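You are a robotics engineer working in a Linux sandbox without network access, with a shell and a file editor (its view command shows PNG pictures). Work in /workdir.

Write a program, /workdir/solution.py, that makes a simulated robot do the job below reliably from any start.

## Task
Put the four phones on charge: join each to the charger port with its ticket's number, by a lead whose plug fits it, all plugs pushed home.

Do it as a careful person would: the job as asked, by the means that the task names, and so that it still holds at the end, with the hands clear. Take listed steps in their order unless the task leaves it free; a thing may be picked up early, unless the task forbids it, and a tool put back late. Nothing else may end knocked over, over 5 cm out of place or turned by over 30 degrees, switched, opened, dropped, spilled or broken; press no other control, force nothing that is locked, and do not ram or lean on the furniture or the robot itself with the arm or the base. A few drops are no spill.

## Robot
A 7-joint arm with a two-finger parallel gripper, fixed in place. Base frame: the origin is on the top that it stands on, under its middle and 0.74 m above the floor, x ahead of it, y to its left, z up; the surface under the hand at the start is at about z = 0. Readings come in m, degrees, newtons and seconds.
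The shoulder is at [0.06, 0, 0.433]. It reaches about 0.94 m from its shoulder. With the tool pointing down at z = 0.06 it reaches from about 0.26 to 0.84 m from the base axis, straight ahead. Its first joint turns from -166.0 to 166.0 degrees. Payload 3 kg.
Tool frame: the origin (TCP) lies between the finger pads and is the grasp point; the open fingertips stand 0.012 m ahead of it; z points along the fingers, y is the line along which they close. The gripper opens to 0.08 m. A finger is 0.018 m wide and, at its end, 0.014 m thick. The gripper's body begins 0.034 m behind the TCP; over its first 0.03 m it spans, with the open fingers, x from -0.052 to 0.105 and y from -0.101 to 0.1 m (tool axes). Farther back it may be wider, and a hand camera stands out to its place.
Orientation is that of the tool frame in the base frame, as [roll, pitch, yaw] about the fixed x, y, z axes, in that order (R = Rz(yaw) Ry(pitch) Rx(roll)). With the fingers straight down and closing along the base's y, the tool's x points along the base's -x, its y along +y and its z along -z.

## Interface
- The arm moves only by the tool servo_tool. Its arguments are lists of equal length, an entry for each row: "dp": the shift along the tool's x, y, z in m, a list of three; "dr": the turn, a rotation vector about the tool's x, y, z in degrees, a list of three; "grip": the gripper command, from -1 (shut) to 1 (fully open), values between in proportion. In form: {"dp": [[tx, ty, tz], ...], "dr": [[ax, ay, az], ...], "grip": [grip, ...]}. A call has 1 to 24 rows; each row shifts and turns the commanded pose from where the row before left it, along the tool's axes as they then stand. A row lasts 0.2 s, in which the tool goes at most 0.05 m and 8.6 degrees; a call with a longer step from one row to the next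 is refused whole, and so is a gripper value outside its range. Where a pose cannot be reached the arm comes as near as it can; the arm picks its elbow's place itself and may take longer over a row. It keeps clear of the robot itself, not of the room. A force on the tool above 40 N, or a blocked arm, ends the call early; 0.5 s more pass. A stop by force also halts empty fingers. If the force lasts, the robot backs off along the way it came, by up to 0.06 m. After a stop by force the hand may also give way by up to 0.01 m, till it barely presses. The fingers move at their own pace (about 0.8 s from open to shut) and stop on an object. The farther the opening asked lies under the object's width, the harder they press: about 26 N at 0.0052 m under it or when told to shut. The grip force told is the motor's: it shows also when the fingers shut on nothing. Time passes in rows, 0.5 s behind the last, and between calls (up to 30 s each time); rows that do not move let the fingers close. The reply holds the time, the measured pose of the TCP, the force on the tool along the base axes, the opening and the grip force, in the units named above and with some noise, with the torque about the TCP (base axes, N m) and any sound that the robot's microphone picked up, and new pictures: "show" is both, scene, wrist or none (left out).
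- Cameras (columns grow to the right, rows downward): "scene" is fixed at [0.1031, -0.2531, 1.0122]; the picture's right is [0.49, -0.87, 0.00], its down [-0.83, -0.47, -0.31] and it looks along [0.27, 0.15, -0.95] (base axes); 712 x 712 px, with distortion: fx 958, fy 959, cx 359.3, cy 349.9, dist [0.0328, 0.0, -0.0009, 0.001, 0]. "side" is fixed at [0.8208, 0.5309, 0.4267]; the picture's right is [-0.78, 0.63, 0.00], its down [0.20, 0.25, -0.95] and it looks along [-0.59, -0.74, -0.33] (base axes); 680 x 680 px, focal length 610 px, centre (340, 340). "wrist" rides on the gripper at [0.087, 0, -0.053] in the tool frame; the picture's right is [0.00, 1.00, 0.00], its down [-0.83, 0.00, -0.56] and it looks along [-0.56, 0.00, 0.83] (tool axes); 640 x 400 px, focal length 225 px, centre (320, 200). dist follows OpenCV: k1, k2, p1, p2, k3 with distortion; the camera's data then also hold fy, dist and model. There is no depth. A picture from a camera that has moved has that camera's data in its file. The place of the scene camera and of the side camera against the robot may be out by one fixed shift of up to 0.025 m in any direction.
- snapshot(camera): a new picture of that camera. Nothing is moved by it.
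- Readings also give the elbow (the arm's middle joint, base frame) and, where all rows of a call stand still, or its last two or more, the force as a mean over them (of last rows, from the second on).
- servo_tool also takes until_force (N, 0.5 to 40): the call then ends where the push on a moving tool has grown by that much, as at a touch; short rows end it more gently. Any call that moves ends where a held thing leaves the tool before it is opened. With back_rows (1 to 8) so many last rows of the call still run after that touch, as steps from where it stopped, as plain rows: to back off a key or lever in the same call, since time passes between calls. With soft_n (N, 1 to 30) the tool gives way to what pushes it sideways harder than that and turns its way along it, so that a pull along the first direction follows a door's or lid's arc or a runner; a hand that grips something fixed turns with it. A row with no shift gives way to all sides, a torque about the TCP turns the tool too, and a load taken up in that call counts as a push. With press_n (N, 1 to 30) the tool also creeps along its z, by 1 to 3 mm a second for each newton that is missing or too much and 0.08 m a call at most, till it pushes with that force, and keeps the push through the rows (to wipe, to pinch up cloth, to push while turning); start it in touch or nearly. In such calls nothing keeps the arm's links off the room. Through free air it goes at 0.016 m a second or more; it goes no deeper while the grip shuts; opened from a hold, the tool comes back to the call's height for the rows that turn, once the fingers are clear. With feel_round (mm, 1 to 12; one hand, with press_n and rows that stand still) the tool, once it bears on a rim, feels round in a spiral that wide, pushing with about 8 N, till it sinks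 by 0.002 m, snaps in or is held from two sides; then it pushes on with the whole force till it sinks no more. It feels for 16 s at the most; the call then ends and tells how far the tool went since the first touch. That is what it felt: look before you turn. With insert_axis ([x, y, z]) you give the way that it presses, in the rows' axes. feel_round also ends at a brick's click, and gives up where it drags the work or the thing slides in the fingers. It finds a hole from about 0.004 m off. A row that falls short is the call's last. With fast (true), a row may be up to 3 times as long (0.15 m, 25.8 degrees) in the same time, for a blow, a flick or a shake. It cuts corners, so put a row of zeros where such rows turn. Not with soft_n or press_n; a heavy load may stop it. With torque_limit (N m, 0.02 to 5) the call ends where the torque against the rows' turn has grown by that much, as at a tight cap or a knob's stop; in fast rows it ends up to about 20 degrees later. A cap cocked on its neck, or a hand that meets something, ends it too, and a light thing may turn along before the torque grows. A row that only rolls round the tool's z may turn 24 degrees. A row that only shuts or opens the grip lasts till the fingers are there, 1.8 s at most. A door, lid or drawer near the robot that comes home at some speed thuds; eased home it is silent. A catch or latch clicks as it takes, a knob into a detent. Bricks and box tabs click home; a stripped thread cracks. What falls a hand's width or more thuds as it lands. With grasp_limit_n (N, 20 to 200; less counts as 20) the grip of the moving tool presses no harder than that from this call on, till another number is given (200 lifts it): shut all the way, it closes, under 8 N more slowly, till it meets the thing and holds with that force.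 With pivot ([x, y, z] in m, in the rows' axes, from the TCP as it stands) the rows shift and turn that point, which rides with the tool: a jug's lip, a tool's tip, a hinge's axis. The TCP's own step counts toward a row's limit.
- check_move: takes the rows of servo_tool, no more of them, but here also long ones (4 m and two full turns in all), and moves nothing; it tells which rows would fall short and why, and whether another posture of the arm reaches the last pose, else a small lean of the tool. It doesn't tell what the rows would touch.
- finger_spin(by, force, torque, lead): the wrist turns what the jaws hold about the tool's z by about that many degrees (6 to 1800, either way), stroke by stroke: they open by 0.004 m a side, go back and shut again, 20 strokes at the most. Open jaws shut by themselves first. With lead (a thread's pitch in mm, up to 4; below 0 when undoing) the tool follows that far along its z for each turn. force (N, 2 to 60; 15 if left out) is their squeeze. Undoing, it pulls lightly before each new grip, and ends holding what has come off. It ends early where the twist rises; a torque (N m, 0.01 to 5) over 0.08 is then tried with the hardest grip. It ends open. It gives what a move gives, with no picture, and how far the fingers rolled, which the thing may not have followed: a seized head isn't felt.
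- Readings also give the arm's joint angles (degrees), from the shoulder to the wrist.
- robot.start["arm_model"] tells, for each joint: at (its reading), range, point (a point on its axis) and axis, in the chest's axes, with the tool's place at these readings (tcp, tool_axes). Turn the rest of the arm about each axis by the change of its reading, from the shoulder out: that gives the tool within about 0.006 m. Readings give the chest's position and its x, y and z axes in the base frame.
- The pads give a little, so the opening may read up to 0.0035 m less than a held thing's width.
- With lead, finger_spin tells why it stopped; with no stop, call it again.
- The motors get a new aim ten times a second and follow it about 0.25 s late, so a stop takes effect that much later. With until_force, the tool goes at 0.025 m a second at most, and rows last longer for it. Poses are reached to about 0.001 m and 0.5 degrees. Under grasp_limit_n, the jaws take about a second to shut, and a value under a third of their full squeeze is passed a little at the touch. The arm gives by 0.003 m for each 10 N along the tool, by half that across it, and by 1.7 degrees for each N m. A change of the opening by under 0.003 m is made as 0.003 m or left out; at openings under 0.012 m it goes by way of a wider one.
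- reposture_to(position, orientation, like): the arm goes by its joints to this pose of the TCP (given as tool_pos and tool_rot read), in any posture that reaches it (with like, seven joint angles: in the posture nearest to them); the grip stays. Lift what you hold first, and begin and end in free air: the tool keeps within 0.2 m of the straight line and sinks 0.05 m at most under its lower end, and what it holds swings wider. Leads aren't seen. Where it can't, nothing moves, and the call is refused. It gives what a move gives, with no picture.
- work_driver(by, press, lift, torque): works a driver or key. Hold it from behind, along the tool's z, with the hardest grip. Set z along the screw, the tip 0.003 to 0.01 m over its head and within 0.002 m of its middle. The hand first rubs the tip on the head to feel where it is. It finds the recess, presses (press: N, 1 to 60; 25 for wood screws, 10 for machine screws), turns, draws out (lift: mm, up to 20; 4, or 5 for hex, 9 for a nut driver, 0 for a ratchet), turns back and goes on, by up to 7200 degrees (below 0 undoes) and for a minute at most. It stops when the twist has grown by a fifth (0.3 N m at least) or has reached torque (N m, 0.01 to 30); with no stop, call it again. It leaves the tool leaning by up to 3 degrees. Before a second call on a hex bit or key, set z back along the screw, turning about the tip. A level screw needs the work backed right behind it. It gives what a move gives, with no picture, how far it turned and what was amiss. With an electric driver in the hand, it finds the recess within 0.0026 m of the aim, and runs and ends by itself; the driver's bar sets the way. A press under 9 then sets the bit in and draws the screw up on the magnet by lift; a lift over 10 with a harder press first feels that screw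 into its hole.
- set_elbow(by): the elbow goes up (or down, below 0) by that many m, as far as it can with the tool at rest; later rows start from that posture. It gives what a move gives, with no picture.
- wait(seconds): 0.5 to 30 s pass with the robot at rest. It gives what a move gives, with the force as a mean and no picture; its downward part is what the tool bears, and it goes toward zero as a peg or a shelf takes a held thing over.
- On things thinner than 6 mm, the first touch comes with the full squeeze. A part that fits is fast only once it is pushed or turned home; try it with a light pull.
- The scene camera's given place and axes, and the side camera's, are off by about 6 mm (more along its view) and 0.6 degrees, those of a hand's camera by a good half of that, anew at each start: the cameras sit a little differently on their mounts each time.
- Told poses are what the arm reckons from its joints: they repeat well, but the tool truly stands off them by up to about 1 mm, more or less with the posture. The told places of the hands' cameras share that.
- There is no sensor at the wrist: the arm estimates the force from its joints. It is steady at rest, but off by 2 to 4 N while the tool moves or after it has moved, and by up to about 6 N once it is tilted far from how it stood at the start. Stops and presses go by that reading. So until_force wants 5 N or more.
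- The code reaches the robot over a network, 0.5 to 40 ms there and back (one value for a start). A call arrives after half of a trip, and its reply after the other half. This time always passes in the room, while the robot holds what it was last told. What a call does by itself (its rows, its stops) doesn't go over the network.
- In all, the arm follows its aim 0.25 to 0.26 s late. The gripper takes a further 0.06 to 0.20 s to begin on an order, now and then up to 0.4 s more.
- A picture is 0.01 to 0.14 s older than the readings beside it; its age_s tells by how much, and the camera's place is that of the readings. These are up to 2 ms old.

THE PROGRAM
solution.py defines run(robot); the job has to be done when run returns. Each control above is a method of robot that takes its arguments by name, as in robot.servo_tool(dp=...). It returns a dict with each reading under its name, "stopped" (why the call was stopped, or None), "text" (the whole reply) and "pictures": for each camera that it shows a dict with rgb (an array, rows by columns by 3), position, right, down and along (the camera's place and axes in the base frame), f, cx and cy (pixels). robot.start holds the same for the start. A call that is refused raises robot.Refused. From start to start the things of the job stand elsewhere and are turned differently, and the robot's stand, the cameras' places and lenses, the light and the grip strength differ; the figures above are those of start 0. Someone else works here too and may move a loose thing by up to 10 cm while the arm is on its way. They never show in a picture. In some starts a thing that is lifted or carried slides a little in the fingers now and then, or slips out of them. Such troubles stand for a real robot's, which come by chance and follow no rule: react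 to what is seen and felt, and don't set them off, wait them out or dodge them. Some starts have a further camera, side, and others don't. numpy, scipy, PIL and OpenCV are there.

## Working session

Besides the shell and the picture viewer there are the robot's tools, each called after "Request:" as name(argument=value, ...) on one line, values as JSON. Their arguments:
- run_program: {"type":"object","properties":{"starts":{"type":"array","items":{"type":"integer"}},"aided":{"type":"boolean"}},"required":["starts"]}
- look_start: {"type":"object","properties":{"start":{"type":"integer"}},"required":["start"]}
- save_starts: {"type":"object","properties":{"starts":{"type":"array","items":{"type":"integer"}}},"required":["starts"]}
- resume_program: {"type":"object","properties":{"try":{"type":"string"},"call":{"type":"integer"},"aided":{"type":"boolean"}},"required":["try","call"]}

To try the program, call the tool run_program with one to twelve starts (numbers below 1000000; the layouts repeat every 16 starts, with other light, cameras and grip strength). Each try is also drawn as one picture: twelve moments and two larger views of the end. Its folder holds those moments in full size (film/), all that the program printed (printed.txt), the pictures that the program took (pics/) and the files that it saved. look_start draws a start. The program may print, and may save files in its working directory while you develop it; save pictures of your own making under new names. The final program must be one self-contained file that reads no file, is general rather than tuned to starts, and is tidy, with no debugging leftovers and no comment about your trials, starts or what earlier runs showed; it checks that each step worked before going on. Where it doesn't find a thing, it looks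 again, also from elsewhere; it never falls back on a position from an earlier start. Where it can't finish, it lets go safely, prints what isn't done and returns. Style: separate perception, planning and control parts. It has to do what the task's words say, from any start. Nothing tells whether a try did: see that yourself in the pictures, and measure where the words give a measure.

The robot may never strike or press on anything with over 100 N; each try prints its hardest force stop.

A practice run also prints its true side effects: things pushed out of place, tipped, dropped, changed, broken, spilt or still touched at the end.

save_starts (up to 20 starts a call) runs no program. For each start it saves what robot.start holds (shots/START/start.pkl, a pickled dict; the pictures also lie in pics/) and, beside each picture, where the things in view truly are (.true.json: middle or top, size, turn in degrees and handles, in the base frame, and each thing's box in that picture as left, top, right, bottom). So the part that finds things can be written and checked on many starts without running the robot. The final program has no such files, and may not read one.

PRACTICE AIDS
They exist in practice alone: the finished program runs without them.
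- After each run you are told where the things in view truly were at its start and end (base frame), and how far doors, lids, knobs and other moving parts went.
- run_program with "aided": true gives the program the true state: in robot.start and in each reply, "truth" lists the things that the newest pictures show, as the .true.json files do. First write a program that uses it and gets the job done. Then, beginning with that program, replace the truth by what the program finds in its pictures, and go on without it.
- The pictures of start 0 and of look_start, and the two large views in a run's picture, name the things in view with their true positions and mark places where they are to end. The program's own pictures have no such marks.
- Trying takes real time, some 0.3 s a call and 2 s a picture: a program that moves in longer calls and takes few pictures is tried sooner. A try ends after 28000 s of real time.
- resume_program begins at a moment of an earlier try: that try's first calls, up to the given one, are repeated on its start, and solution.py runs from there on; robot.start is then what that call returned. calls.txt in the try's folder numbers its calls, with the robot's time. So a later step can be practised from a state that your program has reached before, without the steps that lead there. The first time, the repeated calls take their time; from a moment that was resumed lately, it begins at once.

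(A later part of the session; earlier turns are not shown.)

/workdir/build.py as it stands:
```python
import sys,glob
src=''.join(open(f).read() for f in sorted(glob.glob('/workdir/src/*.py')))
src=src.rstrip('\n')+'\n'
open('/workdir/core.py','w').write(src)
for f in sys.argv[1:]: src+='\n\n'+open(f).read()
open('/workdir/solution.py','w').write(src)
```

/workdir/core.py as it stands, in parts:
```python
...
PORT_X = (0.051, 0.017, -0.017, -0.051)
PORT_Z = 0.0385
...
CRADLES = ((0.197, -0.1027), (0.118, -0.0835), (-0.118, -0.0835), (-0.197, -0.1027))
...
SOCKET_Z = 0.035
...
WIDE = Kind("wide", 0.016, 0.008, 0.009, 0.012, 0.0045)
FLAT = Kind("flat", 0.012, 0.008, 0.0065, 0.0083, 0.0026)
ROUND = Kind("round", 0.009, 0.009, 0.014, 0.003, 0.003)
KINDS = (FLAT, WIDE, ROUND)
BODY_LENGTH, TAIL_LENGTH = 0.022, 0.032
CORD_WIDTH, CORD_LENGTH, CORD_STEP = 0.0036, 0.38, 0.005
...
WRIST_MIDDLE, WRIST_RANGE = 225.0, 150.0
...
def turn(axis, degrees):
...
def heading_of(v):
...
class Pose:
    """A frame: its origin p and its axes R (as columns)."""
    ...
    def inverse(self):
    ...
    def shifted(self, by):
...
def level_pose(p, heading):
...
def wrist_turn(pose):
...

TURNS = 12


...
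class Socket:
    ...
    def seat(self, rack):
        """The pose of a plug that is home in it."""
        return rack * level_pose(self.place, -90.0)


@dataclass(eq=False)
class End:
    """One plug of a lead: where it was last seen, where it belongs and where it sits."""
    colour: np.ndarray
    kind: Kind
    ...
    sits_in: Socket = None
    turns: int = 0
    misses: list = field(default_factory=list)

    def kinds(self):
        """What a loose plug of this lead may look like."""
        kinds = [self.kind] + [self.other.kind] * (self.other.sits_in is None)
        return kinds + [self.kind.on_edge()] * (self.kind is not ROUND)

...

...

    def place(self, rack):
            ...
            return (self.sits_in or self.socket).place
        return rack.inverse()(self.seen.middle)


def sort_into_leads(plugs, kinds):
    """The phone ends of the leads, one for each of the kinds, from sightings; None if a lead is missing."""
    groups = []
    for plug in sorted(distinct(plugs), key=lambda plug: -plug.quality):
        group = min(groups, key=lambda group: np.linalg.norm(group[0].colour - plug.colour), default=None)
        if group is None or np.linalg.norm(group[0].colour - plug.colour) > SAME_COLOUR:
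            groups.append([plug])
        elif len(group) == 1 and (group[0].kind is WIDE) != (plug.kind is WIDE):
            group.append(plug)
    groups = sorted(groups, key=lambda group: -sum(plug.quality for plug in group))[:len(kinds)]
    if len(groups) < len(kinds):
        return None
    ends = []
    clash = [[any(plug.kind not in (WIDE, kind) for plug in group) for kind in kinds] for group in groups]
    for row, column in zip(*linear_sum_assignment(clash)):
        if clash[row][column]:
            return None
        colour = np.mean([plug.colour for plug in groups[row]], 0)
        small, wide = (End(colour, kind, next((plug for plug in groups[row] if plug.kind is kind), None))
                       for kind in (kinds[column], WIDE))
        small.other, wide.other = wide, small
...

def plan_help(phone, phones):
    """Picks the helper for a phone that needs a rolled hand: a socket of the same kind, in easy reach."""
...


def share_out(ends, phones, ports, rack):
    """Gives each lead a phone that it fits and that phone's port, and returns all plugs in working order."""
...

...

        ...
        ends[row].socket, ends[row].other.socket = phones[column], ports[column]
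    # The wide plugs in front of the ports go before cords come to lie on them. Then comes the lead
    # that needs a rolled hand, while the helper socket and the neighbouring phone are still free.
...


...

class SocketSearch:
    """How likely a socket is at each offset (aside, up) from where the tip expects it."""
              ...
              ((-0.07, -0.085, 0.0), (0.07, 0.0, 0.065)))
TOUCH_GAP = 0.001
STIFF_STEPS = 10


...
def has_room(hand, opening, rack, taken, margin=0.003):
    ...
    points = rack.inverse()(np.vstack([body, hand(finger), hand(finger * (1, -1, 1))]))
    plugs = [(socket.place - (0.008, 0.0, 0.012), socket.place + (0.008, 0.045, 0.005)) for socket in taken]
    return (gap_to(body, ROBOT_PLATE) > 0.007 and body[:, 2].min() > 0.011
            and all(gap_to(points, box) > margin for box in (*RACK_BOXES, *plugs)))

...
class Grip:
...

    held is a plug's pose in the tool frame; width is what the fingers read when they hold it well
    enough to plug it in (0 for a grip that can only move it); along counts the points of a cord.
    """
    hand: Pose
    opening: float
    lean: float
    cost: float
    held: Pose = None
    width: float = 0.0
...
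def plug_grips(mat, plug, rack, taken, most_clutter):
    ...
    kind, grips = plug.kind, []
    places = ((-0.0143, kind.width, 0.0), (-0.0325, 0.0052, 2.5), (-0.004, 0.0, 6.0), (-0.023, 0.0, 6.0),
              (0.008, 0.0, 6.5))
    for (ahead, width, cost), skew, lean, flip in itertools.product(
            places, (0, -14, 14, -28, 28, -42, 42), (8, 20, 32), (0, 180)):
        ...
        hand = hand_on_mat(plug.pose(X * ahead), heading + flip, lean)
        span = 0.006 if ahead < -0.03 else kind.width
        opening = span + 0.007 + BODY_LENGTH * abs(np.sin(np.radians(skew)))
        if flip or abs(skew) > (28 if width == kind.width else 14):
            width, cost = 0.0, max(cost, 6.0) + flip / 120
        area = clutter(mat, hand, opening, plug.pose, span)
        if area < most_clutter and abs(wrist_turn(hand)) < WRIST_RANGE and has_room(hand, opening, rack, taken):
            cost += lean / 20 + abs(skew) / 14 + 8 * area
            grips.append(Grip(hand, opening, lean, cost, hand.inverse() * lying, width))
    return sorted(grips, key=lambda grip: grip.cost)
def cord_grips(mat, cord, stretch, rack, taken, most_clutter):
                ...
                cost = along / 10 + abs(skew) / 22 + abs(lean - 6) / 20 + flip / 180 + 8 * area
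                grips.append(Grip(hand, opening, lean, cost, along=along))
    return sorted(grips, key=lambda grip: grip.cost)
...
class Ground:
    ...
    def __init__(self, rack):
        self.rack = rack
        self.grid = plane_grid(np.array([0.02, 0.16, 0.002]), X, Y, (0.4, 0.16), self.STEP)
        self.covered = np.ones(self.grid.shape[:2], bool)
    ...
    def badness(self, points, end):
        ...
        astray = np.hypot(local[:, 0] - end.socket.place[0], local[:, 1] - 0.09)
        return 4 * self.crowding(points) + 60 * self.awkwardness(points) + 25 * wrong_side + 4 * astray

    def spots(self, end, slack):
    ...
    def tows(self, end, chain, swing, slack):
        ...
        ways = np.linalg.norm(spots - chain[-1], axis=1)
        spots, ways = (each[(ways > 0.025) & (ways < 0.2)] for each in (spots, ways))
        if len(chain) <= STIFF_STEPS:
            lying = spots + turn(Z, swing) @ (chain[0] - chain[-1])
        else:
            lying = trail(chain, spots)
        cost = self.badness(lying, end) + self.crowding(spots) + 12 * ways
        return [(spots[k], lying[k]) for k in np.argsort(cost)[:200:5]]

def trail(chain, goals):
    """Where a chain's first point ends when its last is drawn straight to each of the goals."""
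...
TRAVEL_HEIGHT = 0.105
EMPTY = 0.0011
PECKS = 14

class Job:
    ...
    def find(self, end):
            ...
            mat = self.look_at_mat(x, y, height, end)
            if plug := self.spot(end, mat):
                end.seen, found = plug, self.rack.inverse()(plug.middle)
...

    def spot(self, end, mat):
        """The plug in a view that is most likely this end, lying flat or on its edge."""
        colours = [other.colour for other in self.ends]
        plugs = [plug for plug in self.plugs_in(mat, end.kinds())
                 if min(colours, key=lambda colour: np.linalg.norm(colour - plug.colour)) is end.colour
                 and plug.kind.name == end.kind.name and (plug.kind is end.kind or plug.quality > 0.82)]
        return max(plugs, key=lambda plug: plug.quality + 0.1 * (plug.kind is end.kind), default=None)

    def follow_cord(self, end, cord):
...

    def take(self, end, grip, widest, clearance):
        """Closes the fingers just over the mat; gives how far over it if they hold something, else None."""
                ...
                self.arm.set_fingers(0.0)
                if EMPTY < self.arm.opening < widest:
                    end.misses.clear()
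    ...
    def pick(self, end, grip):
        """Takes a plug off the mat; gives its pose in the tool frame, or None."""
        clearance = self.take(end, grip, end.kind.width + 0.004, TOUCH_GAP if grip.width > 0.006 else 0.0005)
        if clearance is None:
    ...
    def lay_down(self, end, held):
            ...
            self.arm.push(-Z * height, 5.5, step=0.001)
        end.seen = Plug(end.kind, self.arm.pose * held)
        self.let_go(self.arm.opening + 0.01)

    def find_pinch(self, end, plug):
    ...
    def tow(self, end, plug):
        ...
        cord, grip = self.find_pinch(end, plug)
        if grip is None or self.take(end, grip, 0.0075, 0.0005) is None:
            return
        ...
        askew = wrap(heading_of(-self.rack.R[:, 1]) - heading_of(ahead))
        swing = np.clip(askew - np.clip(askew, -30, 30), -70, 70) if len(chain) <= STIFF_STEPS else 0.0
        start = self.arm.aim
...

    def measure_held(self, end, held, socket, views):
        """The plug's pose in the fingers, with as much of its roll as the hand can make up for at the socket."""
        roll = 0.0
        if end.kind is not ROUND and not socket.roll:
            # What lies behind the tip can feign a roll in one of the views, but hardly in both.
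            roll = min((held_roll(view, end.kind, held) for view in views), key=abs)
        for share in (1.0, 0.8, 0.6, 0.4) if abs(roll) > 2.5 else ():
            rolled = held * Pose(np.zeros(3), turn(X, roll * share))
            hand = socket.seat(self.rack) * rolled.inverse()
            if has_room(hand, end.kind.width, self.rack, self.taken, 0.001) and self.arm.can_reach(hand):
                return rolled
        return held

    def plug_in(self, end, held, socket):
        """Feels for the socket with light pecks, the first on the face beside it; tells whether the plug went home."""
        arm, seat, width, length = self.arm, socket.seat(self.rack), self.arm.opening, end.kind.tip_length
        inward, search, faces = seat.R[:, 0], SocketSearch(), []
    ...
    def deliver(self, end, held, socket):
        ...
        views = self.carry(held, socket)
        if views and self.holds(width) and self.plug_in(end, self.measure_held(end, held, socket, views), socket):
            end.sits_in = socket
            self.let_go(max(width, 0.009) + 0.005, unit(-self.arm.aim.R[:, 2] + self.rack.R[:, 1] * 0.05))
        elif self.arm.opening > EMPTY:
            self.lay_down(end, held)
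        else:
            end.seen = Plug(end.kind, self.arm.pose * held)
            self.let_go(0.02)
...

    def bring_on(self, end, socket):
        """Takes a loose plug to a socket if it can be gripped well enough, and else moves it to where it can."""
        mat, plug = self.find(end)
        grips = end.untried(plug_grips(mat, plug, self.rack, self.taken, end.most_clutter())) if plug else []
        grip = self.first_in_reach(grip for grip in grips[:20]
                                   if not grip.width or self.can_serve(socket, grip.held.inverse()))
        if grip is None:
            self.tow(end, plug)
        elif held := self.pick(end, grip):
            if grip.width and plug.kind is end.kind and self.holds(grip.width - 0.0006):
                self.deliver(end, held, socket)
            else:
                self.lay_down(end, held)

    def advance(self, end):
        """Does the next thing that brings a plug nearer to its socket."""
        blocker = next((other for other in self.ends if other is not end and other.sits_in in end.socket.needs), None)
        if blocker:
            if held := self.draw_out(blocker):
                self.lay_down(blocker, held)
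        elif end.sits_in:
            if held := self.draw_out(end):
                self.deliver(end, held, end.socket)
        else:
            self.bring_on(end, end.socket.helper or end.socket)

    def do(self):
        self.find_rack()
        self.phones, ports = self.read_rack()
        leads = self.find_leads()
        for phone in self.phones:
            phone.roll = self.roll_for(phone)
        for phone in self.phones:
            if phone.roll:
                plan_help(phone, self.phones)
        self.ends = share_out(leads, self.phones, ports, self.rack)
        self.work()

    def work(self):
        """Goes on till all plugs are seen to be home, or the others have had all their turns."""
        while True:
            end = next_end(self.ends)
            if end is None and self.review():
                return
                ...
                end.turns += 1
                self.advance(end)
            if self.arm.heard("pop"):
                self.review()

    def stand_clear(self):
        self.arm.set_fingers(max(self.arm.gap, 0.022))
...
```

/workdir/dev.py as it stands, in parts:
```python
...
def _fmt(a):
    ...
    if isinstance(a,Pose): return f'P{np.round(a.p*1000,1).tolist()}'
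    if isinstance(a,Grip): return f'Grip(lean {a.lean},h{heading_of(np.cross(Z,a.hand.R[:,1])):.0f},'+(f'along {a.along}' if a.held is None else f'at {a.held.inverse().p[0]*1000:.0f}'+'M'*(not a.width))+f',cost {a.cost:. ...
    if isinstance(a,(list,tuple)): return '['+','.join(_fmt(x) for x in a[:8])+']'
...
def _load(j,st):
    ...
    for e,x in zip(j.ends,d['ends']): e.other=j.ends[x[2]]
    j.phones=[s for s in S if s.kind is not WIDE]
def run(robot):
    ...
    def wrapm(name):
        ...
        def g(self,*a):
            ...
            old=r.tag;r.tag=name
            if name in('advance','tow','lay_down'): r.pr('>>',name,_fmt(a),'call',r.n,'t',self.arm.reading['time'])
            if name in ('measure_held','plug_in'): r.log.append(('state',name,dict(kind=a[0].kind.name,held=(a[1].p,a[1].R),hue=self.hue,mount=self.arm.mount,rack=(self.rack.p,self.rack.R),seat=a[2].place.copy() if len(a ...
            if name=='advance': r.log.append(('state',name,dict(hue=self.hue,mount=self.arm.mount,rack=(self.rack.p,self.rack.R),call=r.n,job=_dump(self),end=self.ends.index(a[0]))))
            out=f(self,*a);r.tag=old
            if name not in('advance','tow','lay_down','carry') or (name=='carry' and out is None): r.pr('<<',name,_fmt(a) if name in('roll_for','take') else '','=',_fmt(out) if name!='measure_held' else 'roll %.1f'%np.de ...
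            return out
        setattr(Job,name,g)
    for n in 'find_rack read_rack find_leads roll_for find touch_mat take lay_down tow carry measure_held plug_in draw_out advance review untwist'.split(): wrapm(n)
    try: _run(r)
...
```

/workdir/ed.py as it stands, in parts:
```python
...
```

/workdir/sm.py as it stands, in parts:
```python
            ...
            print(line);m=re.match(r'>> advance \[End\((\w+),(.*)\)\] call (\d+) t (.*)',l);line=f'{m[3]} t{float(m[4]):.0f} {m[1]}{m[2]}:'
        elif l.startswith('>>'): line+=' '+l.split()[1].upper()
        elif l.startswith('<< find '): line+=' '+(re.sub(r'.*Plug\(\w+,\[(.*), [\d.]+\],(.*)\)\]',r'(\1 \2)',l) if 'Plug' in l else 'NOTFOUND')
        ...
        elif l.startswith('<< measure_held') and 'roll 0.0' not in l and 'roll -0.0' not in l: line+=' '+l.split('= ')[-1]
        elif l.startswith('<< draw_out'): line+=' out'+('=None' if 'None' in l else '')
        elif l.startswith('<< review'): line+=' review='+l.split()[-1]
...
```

```bash
cd /workdir
python3 - <<'EOF'
from ed import *
# ---- planning
sub('e','TURNS = 12\n','TURNS = 14\nNEAR_CORD = 0.028\n')
sub('e','''        return rack * level_pose(self.place, -90.0)
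''','''        return rack * level_pose(self.place, -90.0)

    @property
    def box(self):
        """The room that a plug in it takes, in the rack frame."""
        return self.place - (0.008, 0.0, 0.012), self.place + (0.008, 0.045, 0.005)
''')
sub('e','''    turns: int = 0
    misses''','''    turns: int = 0
    parkings: int = 0
    may_be_tilted: bool = False
    wipes: int = 0
    wipe_side: int = 1
    misses''')
sub('e','''        return rack.inverse()(self.seen.middle)

''','''        return rack.inverse()(self.seen.middle)

    def coming_cord(self, rack, both=False):
        """How the cord will lie once this plug, or both, are home: in a bow that bellies away from the rack."""
        here = self.socket.place + Y * TAIL_LENGTH
        there = (self.other.socket.place if both else self.other.place(rack)) + Y * TAIL_LENGTH
        share = np.linspace(0, 1, 61)[:, None]
        bows = here + share * (there - here) + np.linspace(0, 0.2, 41)[:, None, None] * 4 * share * (1 - share) * Y
        lengths = np.linalg.norm(np.diff(bows, axis=1), axis=2).sum(1)
        return bows[np.argmin(np.abs(lengths - 0.9 * CORD_LENGTH))]

    def threats(self, ends, rack):
        """For the loose plugs of other leads, from 0 to 1, how surely its coming cord will cover them."""
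        cord = self.coming_cord(rack)
        return {end: max(1 - distance_to(cord, rack.inverse()(end.seen.pose([-X * 0.008, -X * 0.025]))).min() / NEAR_CORD, 0)
                for end in ends if end.seen and not end.sits_in and end not in (self, self.other)}


def distance_to(curve, points):
    """How far points are from a curve, seen from above."""
    return np.linalg.norm((points[:, None] - curve)[..., :2], axis=2).min(1)

''')
cut('e','def plan_help(','def share_out(','''def plan_help(phone, phones, rack):
    """Picks the helper for a phone that needs a rolled hand: a socket of the same kind, in easy reach."""
    phone.helper = next((other for other in phones if other.kind is phone.kind and not other.roll), None)
    palm = rack.inverse()((phone.seat(rack) * tail_grip(phone.roll))(HAND_POINTS))
    phone.needs = tuple(other for other in phones
                        if other is phone.helper or (other is not phone and gap_to(palm, other.box) < 0.005))


''')
cut('e','    # The wide plugs in front of the ports go','class SocketSearch','''    ends = sorted(ends, key=lambda end: (bool(end.socket.roll), abs(along(end.other) - end.other.socket.place[0])))
    return [each for end in ends for each in (end.other, end)]


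def next_end(ends, rack):
    """The plug to work on, of those that are not home and not in another's way.

    Stubborn ones wait. A wide plug goes before its other end, as it is the harder one to take once
    its cord is twisted. Of the rest it is the first whose cord will cover the least.
    """
    def rank(end):
        covers = round(3 * sum(end.threats(ends, rack).values()))
        return end.sits_in is None, end.turns // 5, end.kind is not WIDE and end.other in todo, covers

    todo = [end for end in ends if end.sits_in is not end.socket and end.turns < TURNS]
    needed = [socket for end in todo for socket in end.socket.needs]
    return min((end for end in todo if end.socket not in needed), default=None, key=rank)


''')
sub('e','''    plugs = [(socket.place - (0.008, 0.0, 0.012), socket.place + (0.008, 0.045, 0.005)) for socket in taken]
''','')
sub('e','''for box in (*RACK_BOXES, *plugs)))''','''for box in (*RACK_BOXES, *(socket.box for socket in taken))))''')
sub('e','''    held is a plug's pose in the tool frame; width is what the fingers read when they hold it well
    enough to plug it in (0 for a grip that can only move it); along counts the points of a cord.
    """
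    hand: Pose
    opening: float
    lean: float
    cost: float
''','''    span is the least and most that the fingers read when they have got it. held is a plug's pose in
    the tool frame, and width what they read when they hold it well enough to plug it in (0 for a grip
    that can only move it). along counts the points of a cord.
    """
    hand: Pose
    opening: float
    span: tuple
    cost: float
''')
sub('e','''    places = ((-0.0143, kind.width, 0.0), (-0.0325, 0.0052, 2.5), (-0.004, 0.0, 6.0), (-0.023, 0.0, 6.0),
              (0.008, 0.0, 6.5))
    for (ahead, width, cost), skew''','''    places = ((-0.0143, 0.006, kind.width, 0.0), (-0.0325, 0.003, 0.0052, 2.5), (-0.004, 0.006, 0.0, 6.0),
              (-0.023, 0.006, 0.0, 6.0), (0.008, EMPTY, 0.0, 6.5))
    for (ahead, least, width, cost), skew''')
sub('e','''        span = 0.006 if ahead < -0.03 else kind.width
        opening = span + 0.007''','''        breadth = 0.006 if ahead < -0.03 else kind.width
        opening = breadth + 0.007''')
sub('e','plug.pose, span)','plug.pose, breadth)')
sub('e','grips.append(Grip(hand, opening, lean, cost, hand.inverse() * lying, width))','''span = least, max(kind.width, kind.thickness) + 0.004
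            grips.append(Grip(hand, opening, span, cost, hand.inverse() * lying, width))''')
sub('e','Grip(hand, opening, lean, cost, along=along)','Grip(hand, opening, (EMPTY, 0.0075), cost, along=along)')
sub('e','TOUCH_GAP = 0.001\nSTIFF_STEPS = 10\n','TOUCH_GAP = 0.001\nEMPTY = 0.0011\n')
sub('h','EMPTY = 0.0011\n','')
sub('e','''        self.rack = rack
        self.grid''','''        self.rack, self.ends = rack, []
        self.grid''')
sub('e','''        return 4 * self.crowding(points) + 60 * self.awkwardness(points) + 25 * wrong_side + 4 * astray
''','''        crowding = self.crowding(points)
        for rival in self.ends:
            if rival.sits_in is not rival.socket and rival not in (end, end.other):
                crowding = np.maximum(crowding, 1 - distance_to(rival.coming_cord(self.rack, True), local) / 0.045)
        return 4 * crowding + 60 * self.awkwardness(points) + 25 * wrong_side + 4 * astray
''')
cut('e','''        spots, ways = (each[''','''        cost = self.badness(lying''','''        spots, ways = (each[(ways > 0.025) & (ways < 0.2)] for each in (spots, ways))
        stiff = stiffness(chain)
        lying = stiff * (spots + turn(Z, swing) @ (chain[0] - chain[-1])) + (1 - stiff) * trail(chain, spots)
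''')
sub('e','def trail(chain, goals):','''def stiffness(chain):
    """1 for a piece of cord so short that it keeps its shape, falling to 0 for one so long that it trails."""
    return np.clip((24 - len(chain)) / 12, 0, 1)


def trail(chain, goals):''')
# ---- job
sub('h','def take(self, end, grip, widest, clearance):','def take(self, end, grip, clearance):')
sub('h','if EMPTY < self.arm.opening < widest:','if grip.span[0] < self.arm.opening < grip.span[1]:')
sub('h','self.take(end, grip, end.kind.width + 0.004, TOUCH','self.take(end, grip, TOUCH')
sub('h','self.take(end, grip, 0.0075, 0.0005)','self.take(end, grip, 0.0005)')
sub('h','if len(chain) <= STIFF_STEPS else 0.0','* stiffness(chain)')
sub('h','''        end.seen = Plug(end.kind, self.arm.pose * held)
        self.let_go(self.arm.opening + 0.01)
''','''        end.seen, end.wipes = Plug(end.kind, self.arm.pose * held), 0
        self.let_go(self.arm.opening + 0.01)

    def flatten(self, end, plug):
        """Wipes across a tilted plug with shut fingers till it lies flat; tells whether the hand got there.

        Its twisted cord may let it stay flat only one way round, so the two ways are tried in turn.
        """
        across = plug.pose.R[:, 1] * end.wipe_side
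        hands = (hand_on_mat(plug.middle - across * 0.007, heading_of(plug.pose.R[:, 0]) + skew, 0.0)
                 .shifted(Z * end.kind.thickness) for skew in (0, -30, 30, 180, -60, 60))
        for hand in hands:
            path = [hand.shifted(Z * 0.02), hand, hand.shifted(across * 0.036)]
            if (abs(wrist_turn(hand)) < WRIST_RANGE and all(has_room(pose, 0.0, self.rack, self.taken) for pose in path)
                    and self.arm.can_reach(*self.route(path[0]), *path[1:])):
                break
        else:
            return False
        self.arm.gap = 0.0
        self.arm.move(*self.route(path[0]), hand.shifted(Z * 0.013))
        self.arm.push(-Z * 0.016, 5.5, step=0.001)
        for _ in range(6):
            if self.arm.pose.p[2] < hand.p[2] + 0.0009:
                break
            self.arm.shift(across * 0.006, step=0.002, press_n=5.0)
            self.arm.aim = self.arm.pose
        end.may_be_tilted, end.wipes, end.wipe_side = False, end.wipes + 1, -end.wipe_side
        end.seen = Plug(end.kind, plug.pose.shifted((self.arm.pose.p - hand.p) * (0.5, 0.5, 0.0)))
        self.let_go(0.0)
        return True
''')
cut('h','    def measure_held(','    def plug_in(','''    def measure_held(self, end, held, socket, views):
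        """The plug's pose in the fingers; None if it is rolled more than the hand can make up for at the socket."""
        if end.kind is ROUND or socket.roll:
            return held
        # What lies behind the tip can feign a roll in one of the views, but hardly in both.
        roll = min((held_roll(view, end.kind, held) for view in views), key=abs)
        if abs(roll) <= 2.5:
            return held
        for left in (0.0, 3.0):
            rolled = held * Pose(np.zeros(3), turn(X, roll - left * np.sign(roll)))
            hand = socket.seat(self.rack) * rolled.inverse()
            if has_room(hand, end.kind.width, self.rack, self.taken, 0.001) and self.arm.can_reach(hand):
                return rolled
        return None

''')
sub('h','''        if views and self.holds(width) and self.plug_in(end, self.measure_held(end, held, socket, views), socket):
''','''        measured = views and self.holds(width) and self.measure_held(end, held, socket, views)
        if measured and self.plug_in(end, measured, socket):
''')
sub('h','''        elif self.arm.opening > EMPTY:
            self.lay_down(end, held)
''','''        elif self.arm.opening > EMPTY:
            end.may_be_tilted = end.kind is not ROUND
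            self.lay_down(end, held)
''')
cut('h','    def bring_on(','    def do(self)','''    def bring_on(self, end, socket):
        """Takes a loose plug to a socket if it can be gripped well enough, and else moves it to where it can."""
        mat, plug = self.find(end)
        if plug and (end.may_be_tilted or plug.kind is not end.kind) and end.wipes < 2 and self.flatten(end, plug):
            return
        grips = end.untried(plug_grips(mat, plug, self.rack, self.taken, end.most_clutter())) if plug else []
        grip = self.first_in_reach(grip for grip in grips[:20]
                                   if not grip.width or self.can_serve(socket, grip.held.inverse()))
        if grip is None:
            self.tow(end, plug)
        elif held := self.pick(end, grip):
            if grip.width and plug.kind is end.kind and self.holds(grip.width - 0.0006):
                self.deliver(end, held, socket)
            else:
                end.may_be_tilted = bool(grip.width) and end.kind is not ROUND
                self.lay_down(end, held)

    def park(self, end):
        """Moves a loose plug out of the way of the cords to come."""
        end.parkings += 1
        mat, plug = self.find(end)
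        if plug:
            grip = self.first_in_reach(plug_grips(mat, plug, self.rack, self.taken, end.most_clutter())[:20])
            if grip is None:
                self.tow(end, plug)
            elif held := self.pick(end, grip):
                self.lay_down(end, held)

    def advance(self, end):
        """Does the next thing that brings a plug nearer to its socket."""
        blocker = next((other for other in self.ends if other is not end and other.sits_in in end.socket.needs), None)
        covered = next((other for other, threat in end.threats(self.ends, self.rack).items()
                        if threat > 0.3 and other.parkings < 2), None)
        if blocker:
            if held := self.draw_out(blocker):
                self.lay_down(blocker, held)
        elif end.sits_in:
            if held := self.draw_out(end):
                self.deliver(end, held, end.socket)
        elif covered:
            self.park(covered)
        else:
            self.bring_on(end, end.socket.helper or end.socket)

''')
sub('h','plan_help(phone, self.phones)','plan_help(phone, self.phones, self.rack)')
sub('h','self.ends = share_out(','self.ends = self.ground.ends = share_out(')
sub('h','''            end = next_end(self.ends)
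''','''            end = next_end(self.ends, self.rack)
''')
sub('h','''                self.advance(end)
            if self.arm.heard("pop"):
''','''                self.advance(end)
            if end and end.sits_in is end.socket:
                self.survey()
            if self.arm.heard("pop"):
''')
sub('h','''    def spot(self, end, mat):
        """The plug in a view that is most likely this end, lying flat or on its edge."""
        colours = [other.colour for other in self.ends]
        plugs = [plug for plug in self.plugs_in(mat, end.kinds())
                 if min(colours, key=lambda colour: np.linalg.norm(colour - plug.colour)) is end.colour
                 and plug.kind.name == end.kind.name and (plug.kind is end.kind or plug.quality > 0.82)]
        return max(plugs, key=lambda plug: plug.quality + 0.1 * (plug.kind is end.kind), default=None)
''','''    def spot(self, end, plugs):
        """Of the plugs in a view, the one that is most likely this end, lying flat or on its edge."""
        colours = [other.colour for other in self.ends]
        plugs = [plug for plug in plugs
                 if min(colours, key=lambda colour: np.linalg.norm(colour - plug.colour)) is end.colour
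                 and plug.kind.name == end.kind.name and (plug.kind is end.kind or plug.quality > 0.82)]
        return max(plugs, key=lambda plug: plug.quality + 0.1 * (plug.kind is end.kind), default=None)

    def survey(self):
        """Looks where the loose plugs lie now, since a cord that is moved sweeps others along."""
        loose = [end for end in self.ends if not end.sits_in]
        if len(loose) > 1:
            along = [end.place(self.rack)[0] for end in loose]
            mat = self.look_at_mat((min(along) + max(along)) / 2, 0.12, 0.26)
            plugs = [plug for plug in self.plugs_in(mat, KINDS) if plug.quality > 0.8]
            for end in loose:
                end.seen = self.spot(end, plugs) or end.seen
''')
sub('h','if plug := self.spot(end, mat):','if plug := self.spot(end, self.plugs_in(mat, end.kinds())):')
sub('dev.py',"f'Grip(lean {a.lean},h","f'Grip(lean {np.degrees(np.arcsin(a.hand.R[2,0])):.0f},h")
sub('dev.py',"in('advance','tow','lay_down'):","in('advance','tow','lay_down','park','flatten'):")
sub('dev.py',"advance review untwist'","advance review untwist park flatten survey'")
sub('dev.py',"not in('advance','tow','lay_down','carry')","not in('advance','tow','lay_down','carry','park','survey')")
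sub('dev.py',"if name!='measure_held' else","if name!='measure_held' or out is None else")
sub('dev.py',"    j.phones=[s","    j.ground.ends=j.ends\n    j.phones=[s")
sub('dev.py',"            out=f(self,*a);r.tag=old","            if name=='advance': r.pr('## threats',[(_fmt(e),[(_fmt(o),round(v,2)) for o,v in e.threats(self.ends,self.rack).items() if v]) for e in self.ends if e.sits_in is not e.socket])\n            out=f(self,*a);r.tag=old")
EOF
python3 build.py && cat > t32.py <<'EOF'
# simulate the greedy order on the true initial layouts
from core import *
from truthlib import *
import json
def plan(i,roll):
    T=truth(i);rack=rack_true(i)
    bp=T.get('black customer phone');
    if bp: rack=level_pose(np.array(bp['centre'])*(1,1,0)-rack.R@(0.197,-0.069,0),heading_of(rack.R[:,0]))
    ph=[Socket(n,k,np.array([x,0,SOCKET_Z])) for n,k,(x,_) in zip(('black','blue','red','white'),(FLAT,ROUND,ROUND,FLAT),CRADLES)]
    po=[Socket('p%d'%(n+1),WIDE,np.array([PORT_X[n],0,PORT_Z])) for n in (2,0,3,1)]
    ph[3].roll=-roll;plan_help(ph[3],ph,rack)
    ends=[]
    for c,k in(('black',ROUND),('white',FLAT),('grey',ROUND),('orange',FLAT)):
        pair=[]
        for kk in(k,WIDE):
            t=T.get(f'{c} {kk.name} plug');seen=None
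            if t:
                P=level_pose(t['centre'],t['yaw']+90);seen=Plug(kk,P*level_pose(X*((TAIL_LENGTH+kk.tip_length)/2-kk.tip_length),0))
            e=End(np.zeros(2),kk,seen);e.n=c[0]+kk.name[0];pair.append(e)
        pair[0].other,pair[1].other=pair[1],pair[0];ends.append(pair[0])
    try: ends=share_out(ends,ph,po,rack)
    except Exception as e: print(i,'missing');return
    G=Ground(rack);G.covered[:]=False;G.covered[0,0]=True;G.ends=ends;out=[]
    while (e:=next_end(ends,rack)):
        th={o:v for o,v in e.threats(ends,rack).items() if v>0}
        c=[o for o,v in th.items() if v>.3 and o.parkings<2]
        if c:
            o=c[0];o.parkings+=1;s=G.free_spots(o,o.seen.middle)[0];out.append(f'PARK({o.n} {np.round(o.place(rack)[:2]*1000)}->{np.round(rack.inverse()(s)[:2]*1000)})');o.seen=Plug(o.kind,level_pose(s-rack.R[:,1]*.011,heading_of(-rack.R[:,1])));continue
        out.append(e.n+''.join(f'[{o.n} {v:.1f}]' for o,v in th.items()));e.sits_in=e.socket
    print(i,[s.name for s in ph[3].needs],' '.join(out))
for i in range(16): plan(i,38 if i in(3,6,11,2,10,12,14) else 22)
EOF
OMP_NUM_THREADS=1 python3 t32.py
```

```text
0 ['black'] gw gr ww ow of wf[bw 0.2] bw br
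1 ['black'] gw gr ww bw[wf 0.1] ow of wf br
2 ['black', 'red'] gw ww bw PARK(gr [-83. 111.]->[-92. 104.]) ow of gr wf br
3 ['black', 'red'] ww bw ow PARK(gr [-137.  101.]->[-108.   96.]) gw of wf gr br
4 ['black'] gw gr ww ow of wf bw br
5 ['black'] ww ow PARK(of [-195.  105.]->[-156.  104.]) PARK(of [-156.  104.]->[-156.  104.]) gw[of 0.4] gr of wf[br 0.2] bw br
6 ['black', 'red'] gw ww ow of gr PARK(bw [155. 105.]->[108.  96.]) wf bw br
7 ['black'] gw gr ww ow of wf bw br
8 ['black'] ww gw gr bw br[wf 0.1] ow of wf
9 ['black'] gw gr ww ow of wf bw br
10 ['black', 'red'] ww bw br ow of gw gr wf
11 ['black', 'red'] gw ww bw PARK(wf [132.  69.]->[164.  80.]) br PARK(gr [-39. 125.]->[-92. 104.]) ow of gr wf
12 ['black', 'red'] gw ww ow of gr PARK(wf [94. 86.]->[164.  88.]) bw wf br
13 ['black'] gw gr ww bw ow of wf br
14 ['black', 'red'] ww ow gw[of 0.2] PARK(wf [ 86. 104.]->[156. 104.]) PARK(gr [-169.   47.]->[-124.   72.]) of wf gr bw br
15 ['black'] ww ow gw gr of PARK(bw [135. 102.]->[108.  96.]) wf bw br
```

```bash
cd /workdir && python3 - <<'EOF'
from ed import *
sub('h','''                        if threat > 0.3 and other.parkings < 2), None)''','''                        if threat > 0.3 and end.other.sits_in and other.parkings < 2), None)''')
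sub('sm.py',"""elif l.startswith('>>'): line+=' '+l.split()[1].upper()""","""elif l.startswith('>>'): line+=' '+l.split()[1].upper()+(re.search(r'End(\\(.*?\\))',l)[1] if 'park' in l else '')""")
sub('sm.py',"""        elif l.startswith('<< draw_out')""","""        elif l.startswith('<< flatten') and 'False' in l: line+='=False'
        elif l.startswith('<< draw_out')""")
EOF
python3 build.py devlog.py dev.py
```

```text
(no output)
```

Request:
run_program(starts=[67,69,70,75,76,78], aided=true)

```text
start 67: the program ran to its end; ended at 462 s after 368 calls; force stops 0; side effects: none; picture: runs/016_start67/film.png
truly, at the start (base frame, m): black charging lead middle [0.617, 0.203, 0.002]; black wide plug middle [0.661, 0.088, 0.004], turned -146.0 degrees; black round plug middle [0.709, 0.117, 0.004], turned -146.0 degrees; white charging lead middle [0.429, 0.323, 0.002]; white wide plug middle [0.406, 0.202, 0.004], turned -177.0 degrees; white flat plug middle [0.462, 0.206, 0.004], turned -177.0 degrees; grey charging lead middle [0.327, 0.284, 0.003]; grey wide plug middle [0.304, 0.163, 0.004], turned 156.0 degrees; grey round plug middle [0.252, 0.184, 0.004], turned 156.0 degrees; orange charging lead middle [0.32, 0.349, 0.002]; orange wide plug middle [0.302, 0.227, 0.004], turned 158.0 degrees; orange flat plug middle [0.25, 0.249, 0.004], turned 158.0 degrees; blue customer phone middle [0.508, 0.029, 0.035], turned 180.0 degrees; red customer phone middle [0.272, 0.029, 0.035], turned 180.0 degrees; black customer phone middle [0.587, 0.016, 0.035], turned 180.0 degrees; white customer phone middle [0.193, 0.016, 0.035], turned 180.0 degrees
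truly, at the end (base frame, m): black charging lead middle [0.516, 0.201, 0.017]; black wide plug middle [0.441, 0.097, 0.039], turned 179.0 degrees; black round plug middle [0.508, 0.094, 0.035], turned 180.0 degrees; white charging lead middle [0.482, 0.202, 0.017]; white wide plug middle [0.373, 0.097, 0.039], turned 180.0 degrees; white flat plug middle [0.586, 0.097, 0.035], turned -180.0 degrees; grey charging lead middle [0.321, 0.212, 0.017]; grey wide plug middle [0.339, 0.097, 0.039], turned 180.0 degrees; grey round plug middle [0.272, 0.094, 0.035], turned 180.0 degrees; orange charging lead middle [0.296, 0.203, 0.016]; orange wide plug middle [0.407, 0.097, 0.039], turned -180.0 degrees; orange flat plug middle [0.194, 0.097, 0.035], turned 180.0 degrees; black customer phone middle [0.587, 0.016, 0.035], turned -180.0 degrees; blue customer phone middle [0.508, 0.029, 0.035], turned 180.0 degrees; red customer phone middle [0.272, 0.029, 0.035], turned 180.0 degrees
All four phones are joined to their ports.

start 69: the program ran to its end; ended at 1098 s after 872 calls; force stops 4, the hardest at 40 N; side effects: none; picture: runs/016_start69/film.png
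truly, at the start (base frame, m): black charging lead middle [0.558, 0.118, 0.003]; black wide plug middle [0.584, -0.002, 0.004], turned -155.0 degrees; black round plug middle [0.635, 0.02, 0.004], turned -154.0 degrees; white charging lead middle [0.526, 0.15, 0.003]; white wide plug middle [0.438, 0.068, 0.004], turned 152.0 degrees; white flat plug middle [0.488, 0.031, 0.004], turned 146.0 degrees; grey charging lead middle [0.287, 0.101, 0.002]; grey wide plug middle [0.313, -0.018, 0.004], turned 178.0 degrees; grey round plug middle [0.257, -0.022, 0.004], turned 179.0 degrees; orange charging lead middle [0.275, 0.161, 0.003]; orange wide plug middle [0.3, 0.042, 0.004], turned -175.0 degrees; orange flat plug middle [0.245, 0.042, 0.004], turned 178.0 degrees; blue customer phone middle [0.558, -0.121, 0.035], turned 180.0 degrees; red customer phone middle [0.322, -0.121, 0.035], turned 180.0 degrees; black customer phone middle [0.637, -0.134, 0.035], turned 180.0 degrees; white customer phone middle [0.243, -0.134, 0.035], turned 180.0 degrees
truly, at the end (base frame, m): black charging lead middle [0.522, 0.063, 0.016]; black wide plug middle [0.491, -0.053, 0.039], turned -180.0 degrees; black round plug middle [0.558, -0.056, 0.035], turned -180.0 degrees; white charging lead middle [0.517, 0.062, 0.019]; white wide plug middle [0.423, -0.053, 0.039], turned 180.0 degrees; white flat plug middle [0.634, 0.033, 0.007], turned 23.0 degrees; grey charging lead middle [0.412, 0.034, 0.029]; grey wide plug middle [0.389, -0.053, 0.039], turned 180.0 degrees; grey round plug middle [0.322, -0.056, 0.035], turned 0.0 degrees; orange charging lead middle [0.525, 0.025, 0.036]; orange wide plug middle [0.457, -0.053, 0.039], turned 180.0 degrees; orange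 flat plug middle [0.636, -0.053, 0.035], turned -180.0 degrees; blue customer phone middle [0.559, -0.121, 0.035], turned -180.0 degrees; black customer phone middle [0.636, -0.134, 0.035], turned -180.0 degrees; red customer phone middle [0.322, -0.121, 0.035], turned -180.0 degrees; white customer phone middle [0.243, -0.134, 0.035], turned 179.0 degrees
Not done: no plug is home in the phone with ticket 3, the phone with ticket 2.

start 70: the program ran to its end; ended at 414 s after 315 calls; force stops 0; side effects: none; picture: runs/016_start70/film.png
truly, at the start (base frame, m): black charging lead middle [0.52, 0.319, 0.004]; black wide plug middle [0.545, 0.19, 0.005], turned -153.0 degrees; black round plug middle [0.597, 0.229, 0.004], turned -161.0 degrees; white charging lead middle [0.495, 0.286, 0.003]; white wide plug middle [0.402, 0.205, 0.004], turned 146.0 degrees; white flat plug middle [0.448, 0.174, 0.004], turned 145.0 degrees; grey charging lead middle [0.318, 0.304, 0.002]; grey wide plug middle [0.344, 0.184, 0.004], turned 179.0 degrees; grey round plug middle [0.288, 0.183, 0.004], turned 179.0 degrees; orange charging lead middle [0.153, 0.356, 0.002]; orange wide plug middle [0.213, 0.248, 0.004], turned -164.0 degrees; orange flat plug middle [0.159, 0.234, 0.004], turned -164.0 degrees
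truly, at the end (base frame, m): black charging lead middle [0.477, 0.208, 0.016]; black wide plug middle [0.441, 0.097, 0.039], turned 180.0 degrees; black round plug middle [0.508, 0.094, 0.035], turned 180.0 degrees; white charging lead middle [0.454, 0.19, 0.021]; white wide plug middle [0.373, 0.097, 0.039], turned -180.0 degrees; white flat plug middle [0.587, 0.097, 0.035], turned -180.0 degrees; grey charging lead middle [0.325, 0.211, 0.017]; grey wide plug middle [0.339, 0.097, 0.039], turned 180.0 degrees; grey round plug middle [0.272, 0.094, 0.035], turned 180.0 degrees; orange charging lead middle [0.291, 0.204, 0.019]; orange wide plug middle [0.407, 0.097, 0.039], turned -180.0 degrees; orange flat plug middle [0.193, 0.097, 0.035], turned 180.0 degrees; black customer phone middle [0.587, 0.016, 0.035], turned 180.0 degrees; blue customer phone middle [0.508, 0.029, 0.035], turned 180.0 degrees; red customer phone middle [0.272, 0.029, 0.035], turned 180.0 degrees
All four phones are joined to their ports.

start 75: the program ran to its end; ended at 416 s after 314 calls; force stops 0; side effects: none; picture: runs/016_start75/film.png
truly, at the start (base frame, m): black charging lead middle [0.612, 0.351, 0.002]; black wide plug middle [0.596, 0.229, 0.004], turned -175.0 degrees; black round plug middle [0.652, 0.232, 0.004], turned -175.0 degrees; white charging lead middle [0.506, 0.277, 0.002]; white wide plug middle [0.466, 0.16, 0.004], turned 174.0 degrees; white flat plug middle [0.522, 0.156, 0.004], turned 174.0 degrees; grey charging lead middle [0.414, 0.316, 0.002]; grey wide plug middle [0.404, 0.193, 0.004], turned 162.0 degrees; grey round plug middle [0.35, 0.208, 0.004], turned 162.0 degrees; orange charging lead middle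 [0.24, 0.366, 0.002]; orange wide plug middle [0.254, 0.244, 0.004], turned 173.0 degrees; orange flat plug middle [0.198, 0.251, 0.004], turned 173.0 degrees; red customer phone middle [0.272, 0.029, 0.035], turned 180.0 degrees
truly, at the end (base frame, m): black charging lead middle [0.479, 0.214, 0.018]; black wide plug middle [0.441, 0.097, 0.039], turned 180.0 degrees; black round plug middle [0.508, 0.094, 0.035], turned 180.0 degrees; white charging lead middle [0.478, 0.204, 0.017]; white wide plug middle [0.373, 0.097, 0.039], turned 180.0 degrees; white flat plug middle [0.587, 0.097, 0.035], turned 180.0 degrees; grey charging lead middle [0.334, 0.208, 0.017]; grey wide plug middle [0.339, 0.097, 0.039], turned 180.0 degrees; grey round plug middle [0.273, 0.094, 0.035], turned -180.0 degrees; orange charging lead middle [0.294, 0.204, 0.018]; orange wide plug middle [0.407, 0.097, 0.039], turned -180.0 degrees; orange flat plug middle [0.194, 0.097, 0.035], turned 180.0 degrees; black customer phone middle [0.586, 0.016, 0.035], turned 180.0 degrees; blue customer phone middle [0.508, 0.029, 0.035], turned 180.0 degrees; red customer phone middle [0.273, 0.029, 0.035], turned 180.0 degrees
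All four phones are joined to their ports.

start 76: the program ran to its end; ended at 371 s after 292 calls; force stops 1, the hardest at 40 N; side effects: none; picture: runs/016_start76/film.png
truly, at the start (base frame, m): black charging lead middle [0.619, -0.304, 0.002]; black wide plug middle [0.496, -0.306, 0.004], turned 104.0 degrees; black round plug middle [0.508, -0.361, 0.004], turned 104.0 degrees; white charging lead middle [0.464, -0.138, 0.002]; white wide plug middle [0.38, -0.228, 0.004], turned 150.0 degrees; white flat plug middle [0.429, -0.255, 0.004], turned 150.0 degrees; grey charging lead middle [0.406, -0.049, 0.002]; grey wide plug middle [0.343, -0.155, 0.004], turned 136.0 degrees; grey round plug middle [0.301, -0.118, 0.004], turned 136.0 degrees; orange charging lead middle [0.327, 0.007, 0.002]; orange wide plug middle [0.251, -0.089, 0.004], turned 128.0 degrees; orange flat plug middle [0.217, -0.044, 0.004], turned 128.0 degrees
truly, at the end (base frame, m): black charging lead middle [0.443, -0.212, 0.018]; black wide plug middle [0.345, -0.279, 0.039], turned 135.0 degrees; black round plug middle [0.391, -0.328, 0.035], turned 135.0 degrees; white charging lead middle [0.447, -0.229, 0.017]; white wide plug middle [0.297, -0.231, 0.039], turned 135.0 degrees; white flat plug middle [0.449, -0.382, 0.035], turned 135.0 degrees; grey charging lead middle [0.343, -0.114, 0.017]; grey wide plug middle [0.273, -0.207, 0.039], turned 135.0 degrees; grey round plug middle [0.223, -0.162, 0.035], turned 135.0 degrees; orange charging lead middle [0.319, -0.1, 0.019]; orange wide plug middle [0.321, -0.255, 0.039], turned 135.0 degrees; orange flat plug middle [0.17, -0.103, 0.035], turned 135.0 degrees; black customer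 phone middle [0.391, -0.439, 0.035], turned 135.0 degrees; blue customer phone middle [0.344, -0.374, 0.035], turned 135.0 degrees; red customer phone middle [0.177, -0.208, 0.035], turned 135.0 degrees
All four phones are joined to their ports.

start 78: the program ran to its end; ended at 352 s after 276 calls; force stops 0; side effects: none; picture: runs/016_start78/film.png
truly, at the start (base frame, m): black charging lead middle [0.668, -0.437, 0.002]; black wide plug middle [0.545, -0.432, 0.004], turned 101.0 degrees; black round plug middle [0.553, -0.488, 0.004], turned 101.0 degrees; white charging lead middle [0.536, -0.149, 0.002]; white wide plug middle [0.431, -0.212, 0.004], turned 134.0 degrees; white flat plug middle [0.471, -0.252, 0.004], turned 134.0 degrees; grey charging lead middle [0.357, -0.052, 0.003]; grey wide plug middle [0.289, -0.153, 0.004], turned 134.0 degrees; grey round plug middle [0.248, -0.115, 0.004], turned 134.0 degrees; orange charging lead middle [0.424, -0.022, 0.002]; orange wide plug middle [0.362, -0.128, 0.004], turned 136.0 degrees; orange flat plug middle [0.323, -0.088, 0.004], turned 136.0 degrees
truly, at the end (base frame, m): black charging lead middle [0.502, -0.276, 0.018]; black wide plug middle [0.38, -0.314, 0.039], turned 135.0 degrees; black round plug middle [0.425, -0.364, 0.035], turned 135.0 degrees; white charging lead middle [0.482, -0.264, 0.018]; white wide plug middle [0.332, -0.266, 0.039], turned 135.0 degrees; white flat plug middle [0.484, -0.417, 0.035], turned 135.0 degrees; grey charging lead middle [0.368, -0.137, 0.017]; grey wide plug middle [0.308, -0.242, 0.039], turned 135.0 degrees; grey round plug middle [0.258, -0.196, 0.035], turned 135.0 degrees; orange charging lead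 middle [0.355, -0.136, 0.019]; orange wide plug middle [0.356, -0.29, 0.039], turned 135.0 degrees; orange flat plug middle [0.206, -0.139, 0.035], turned 135.0 degrees; black customer phone middle [0.426, -0.475, 0.035], turned 135.0 degrees; blue customer phone middle [0.38, -0.41, 0.035], turned 135.0 degrees; red customer phone middle [0.212, -0.242, 0.035], turned 135.0 degrees
All four phones are joined to their ports.
```

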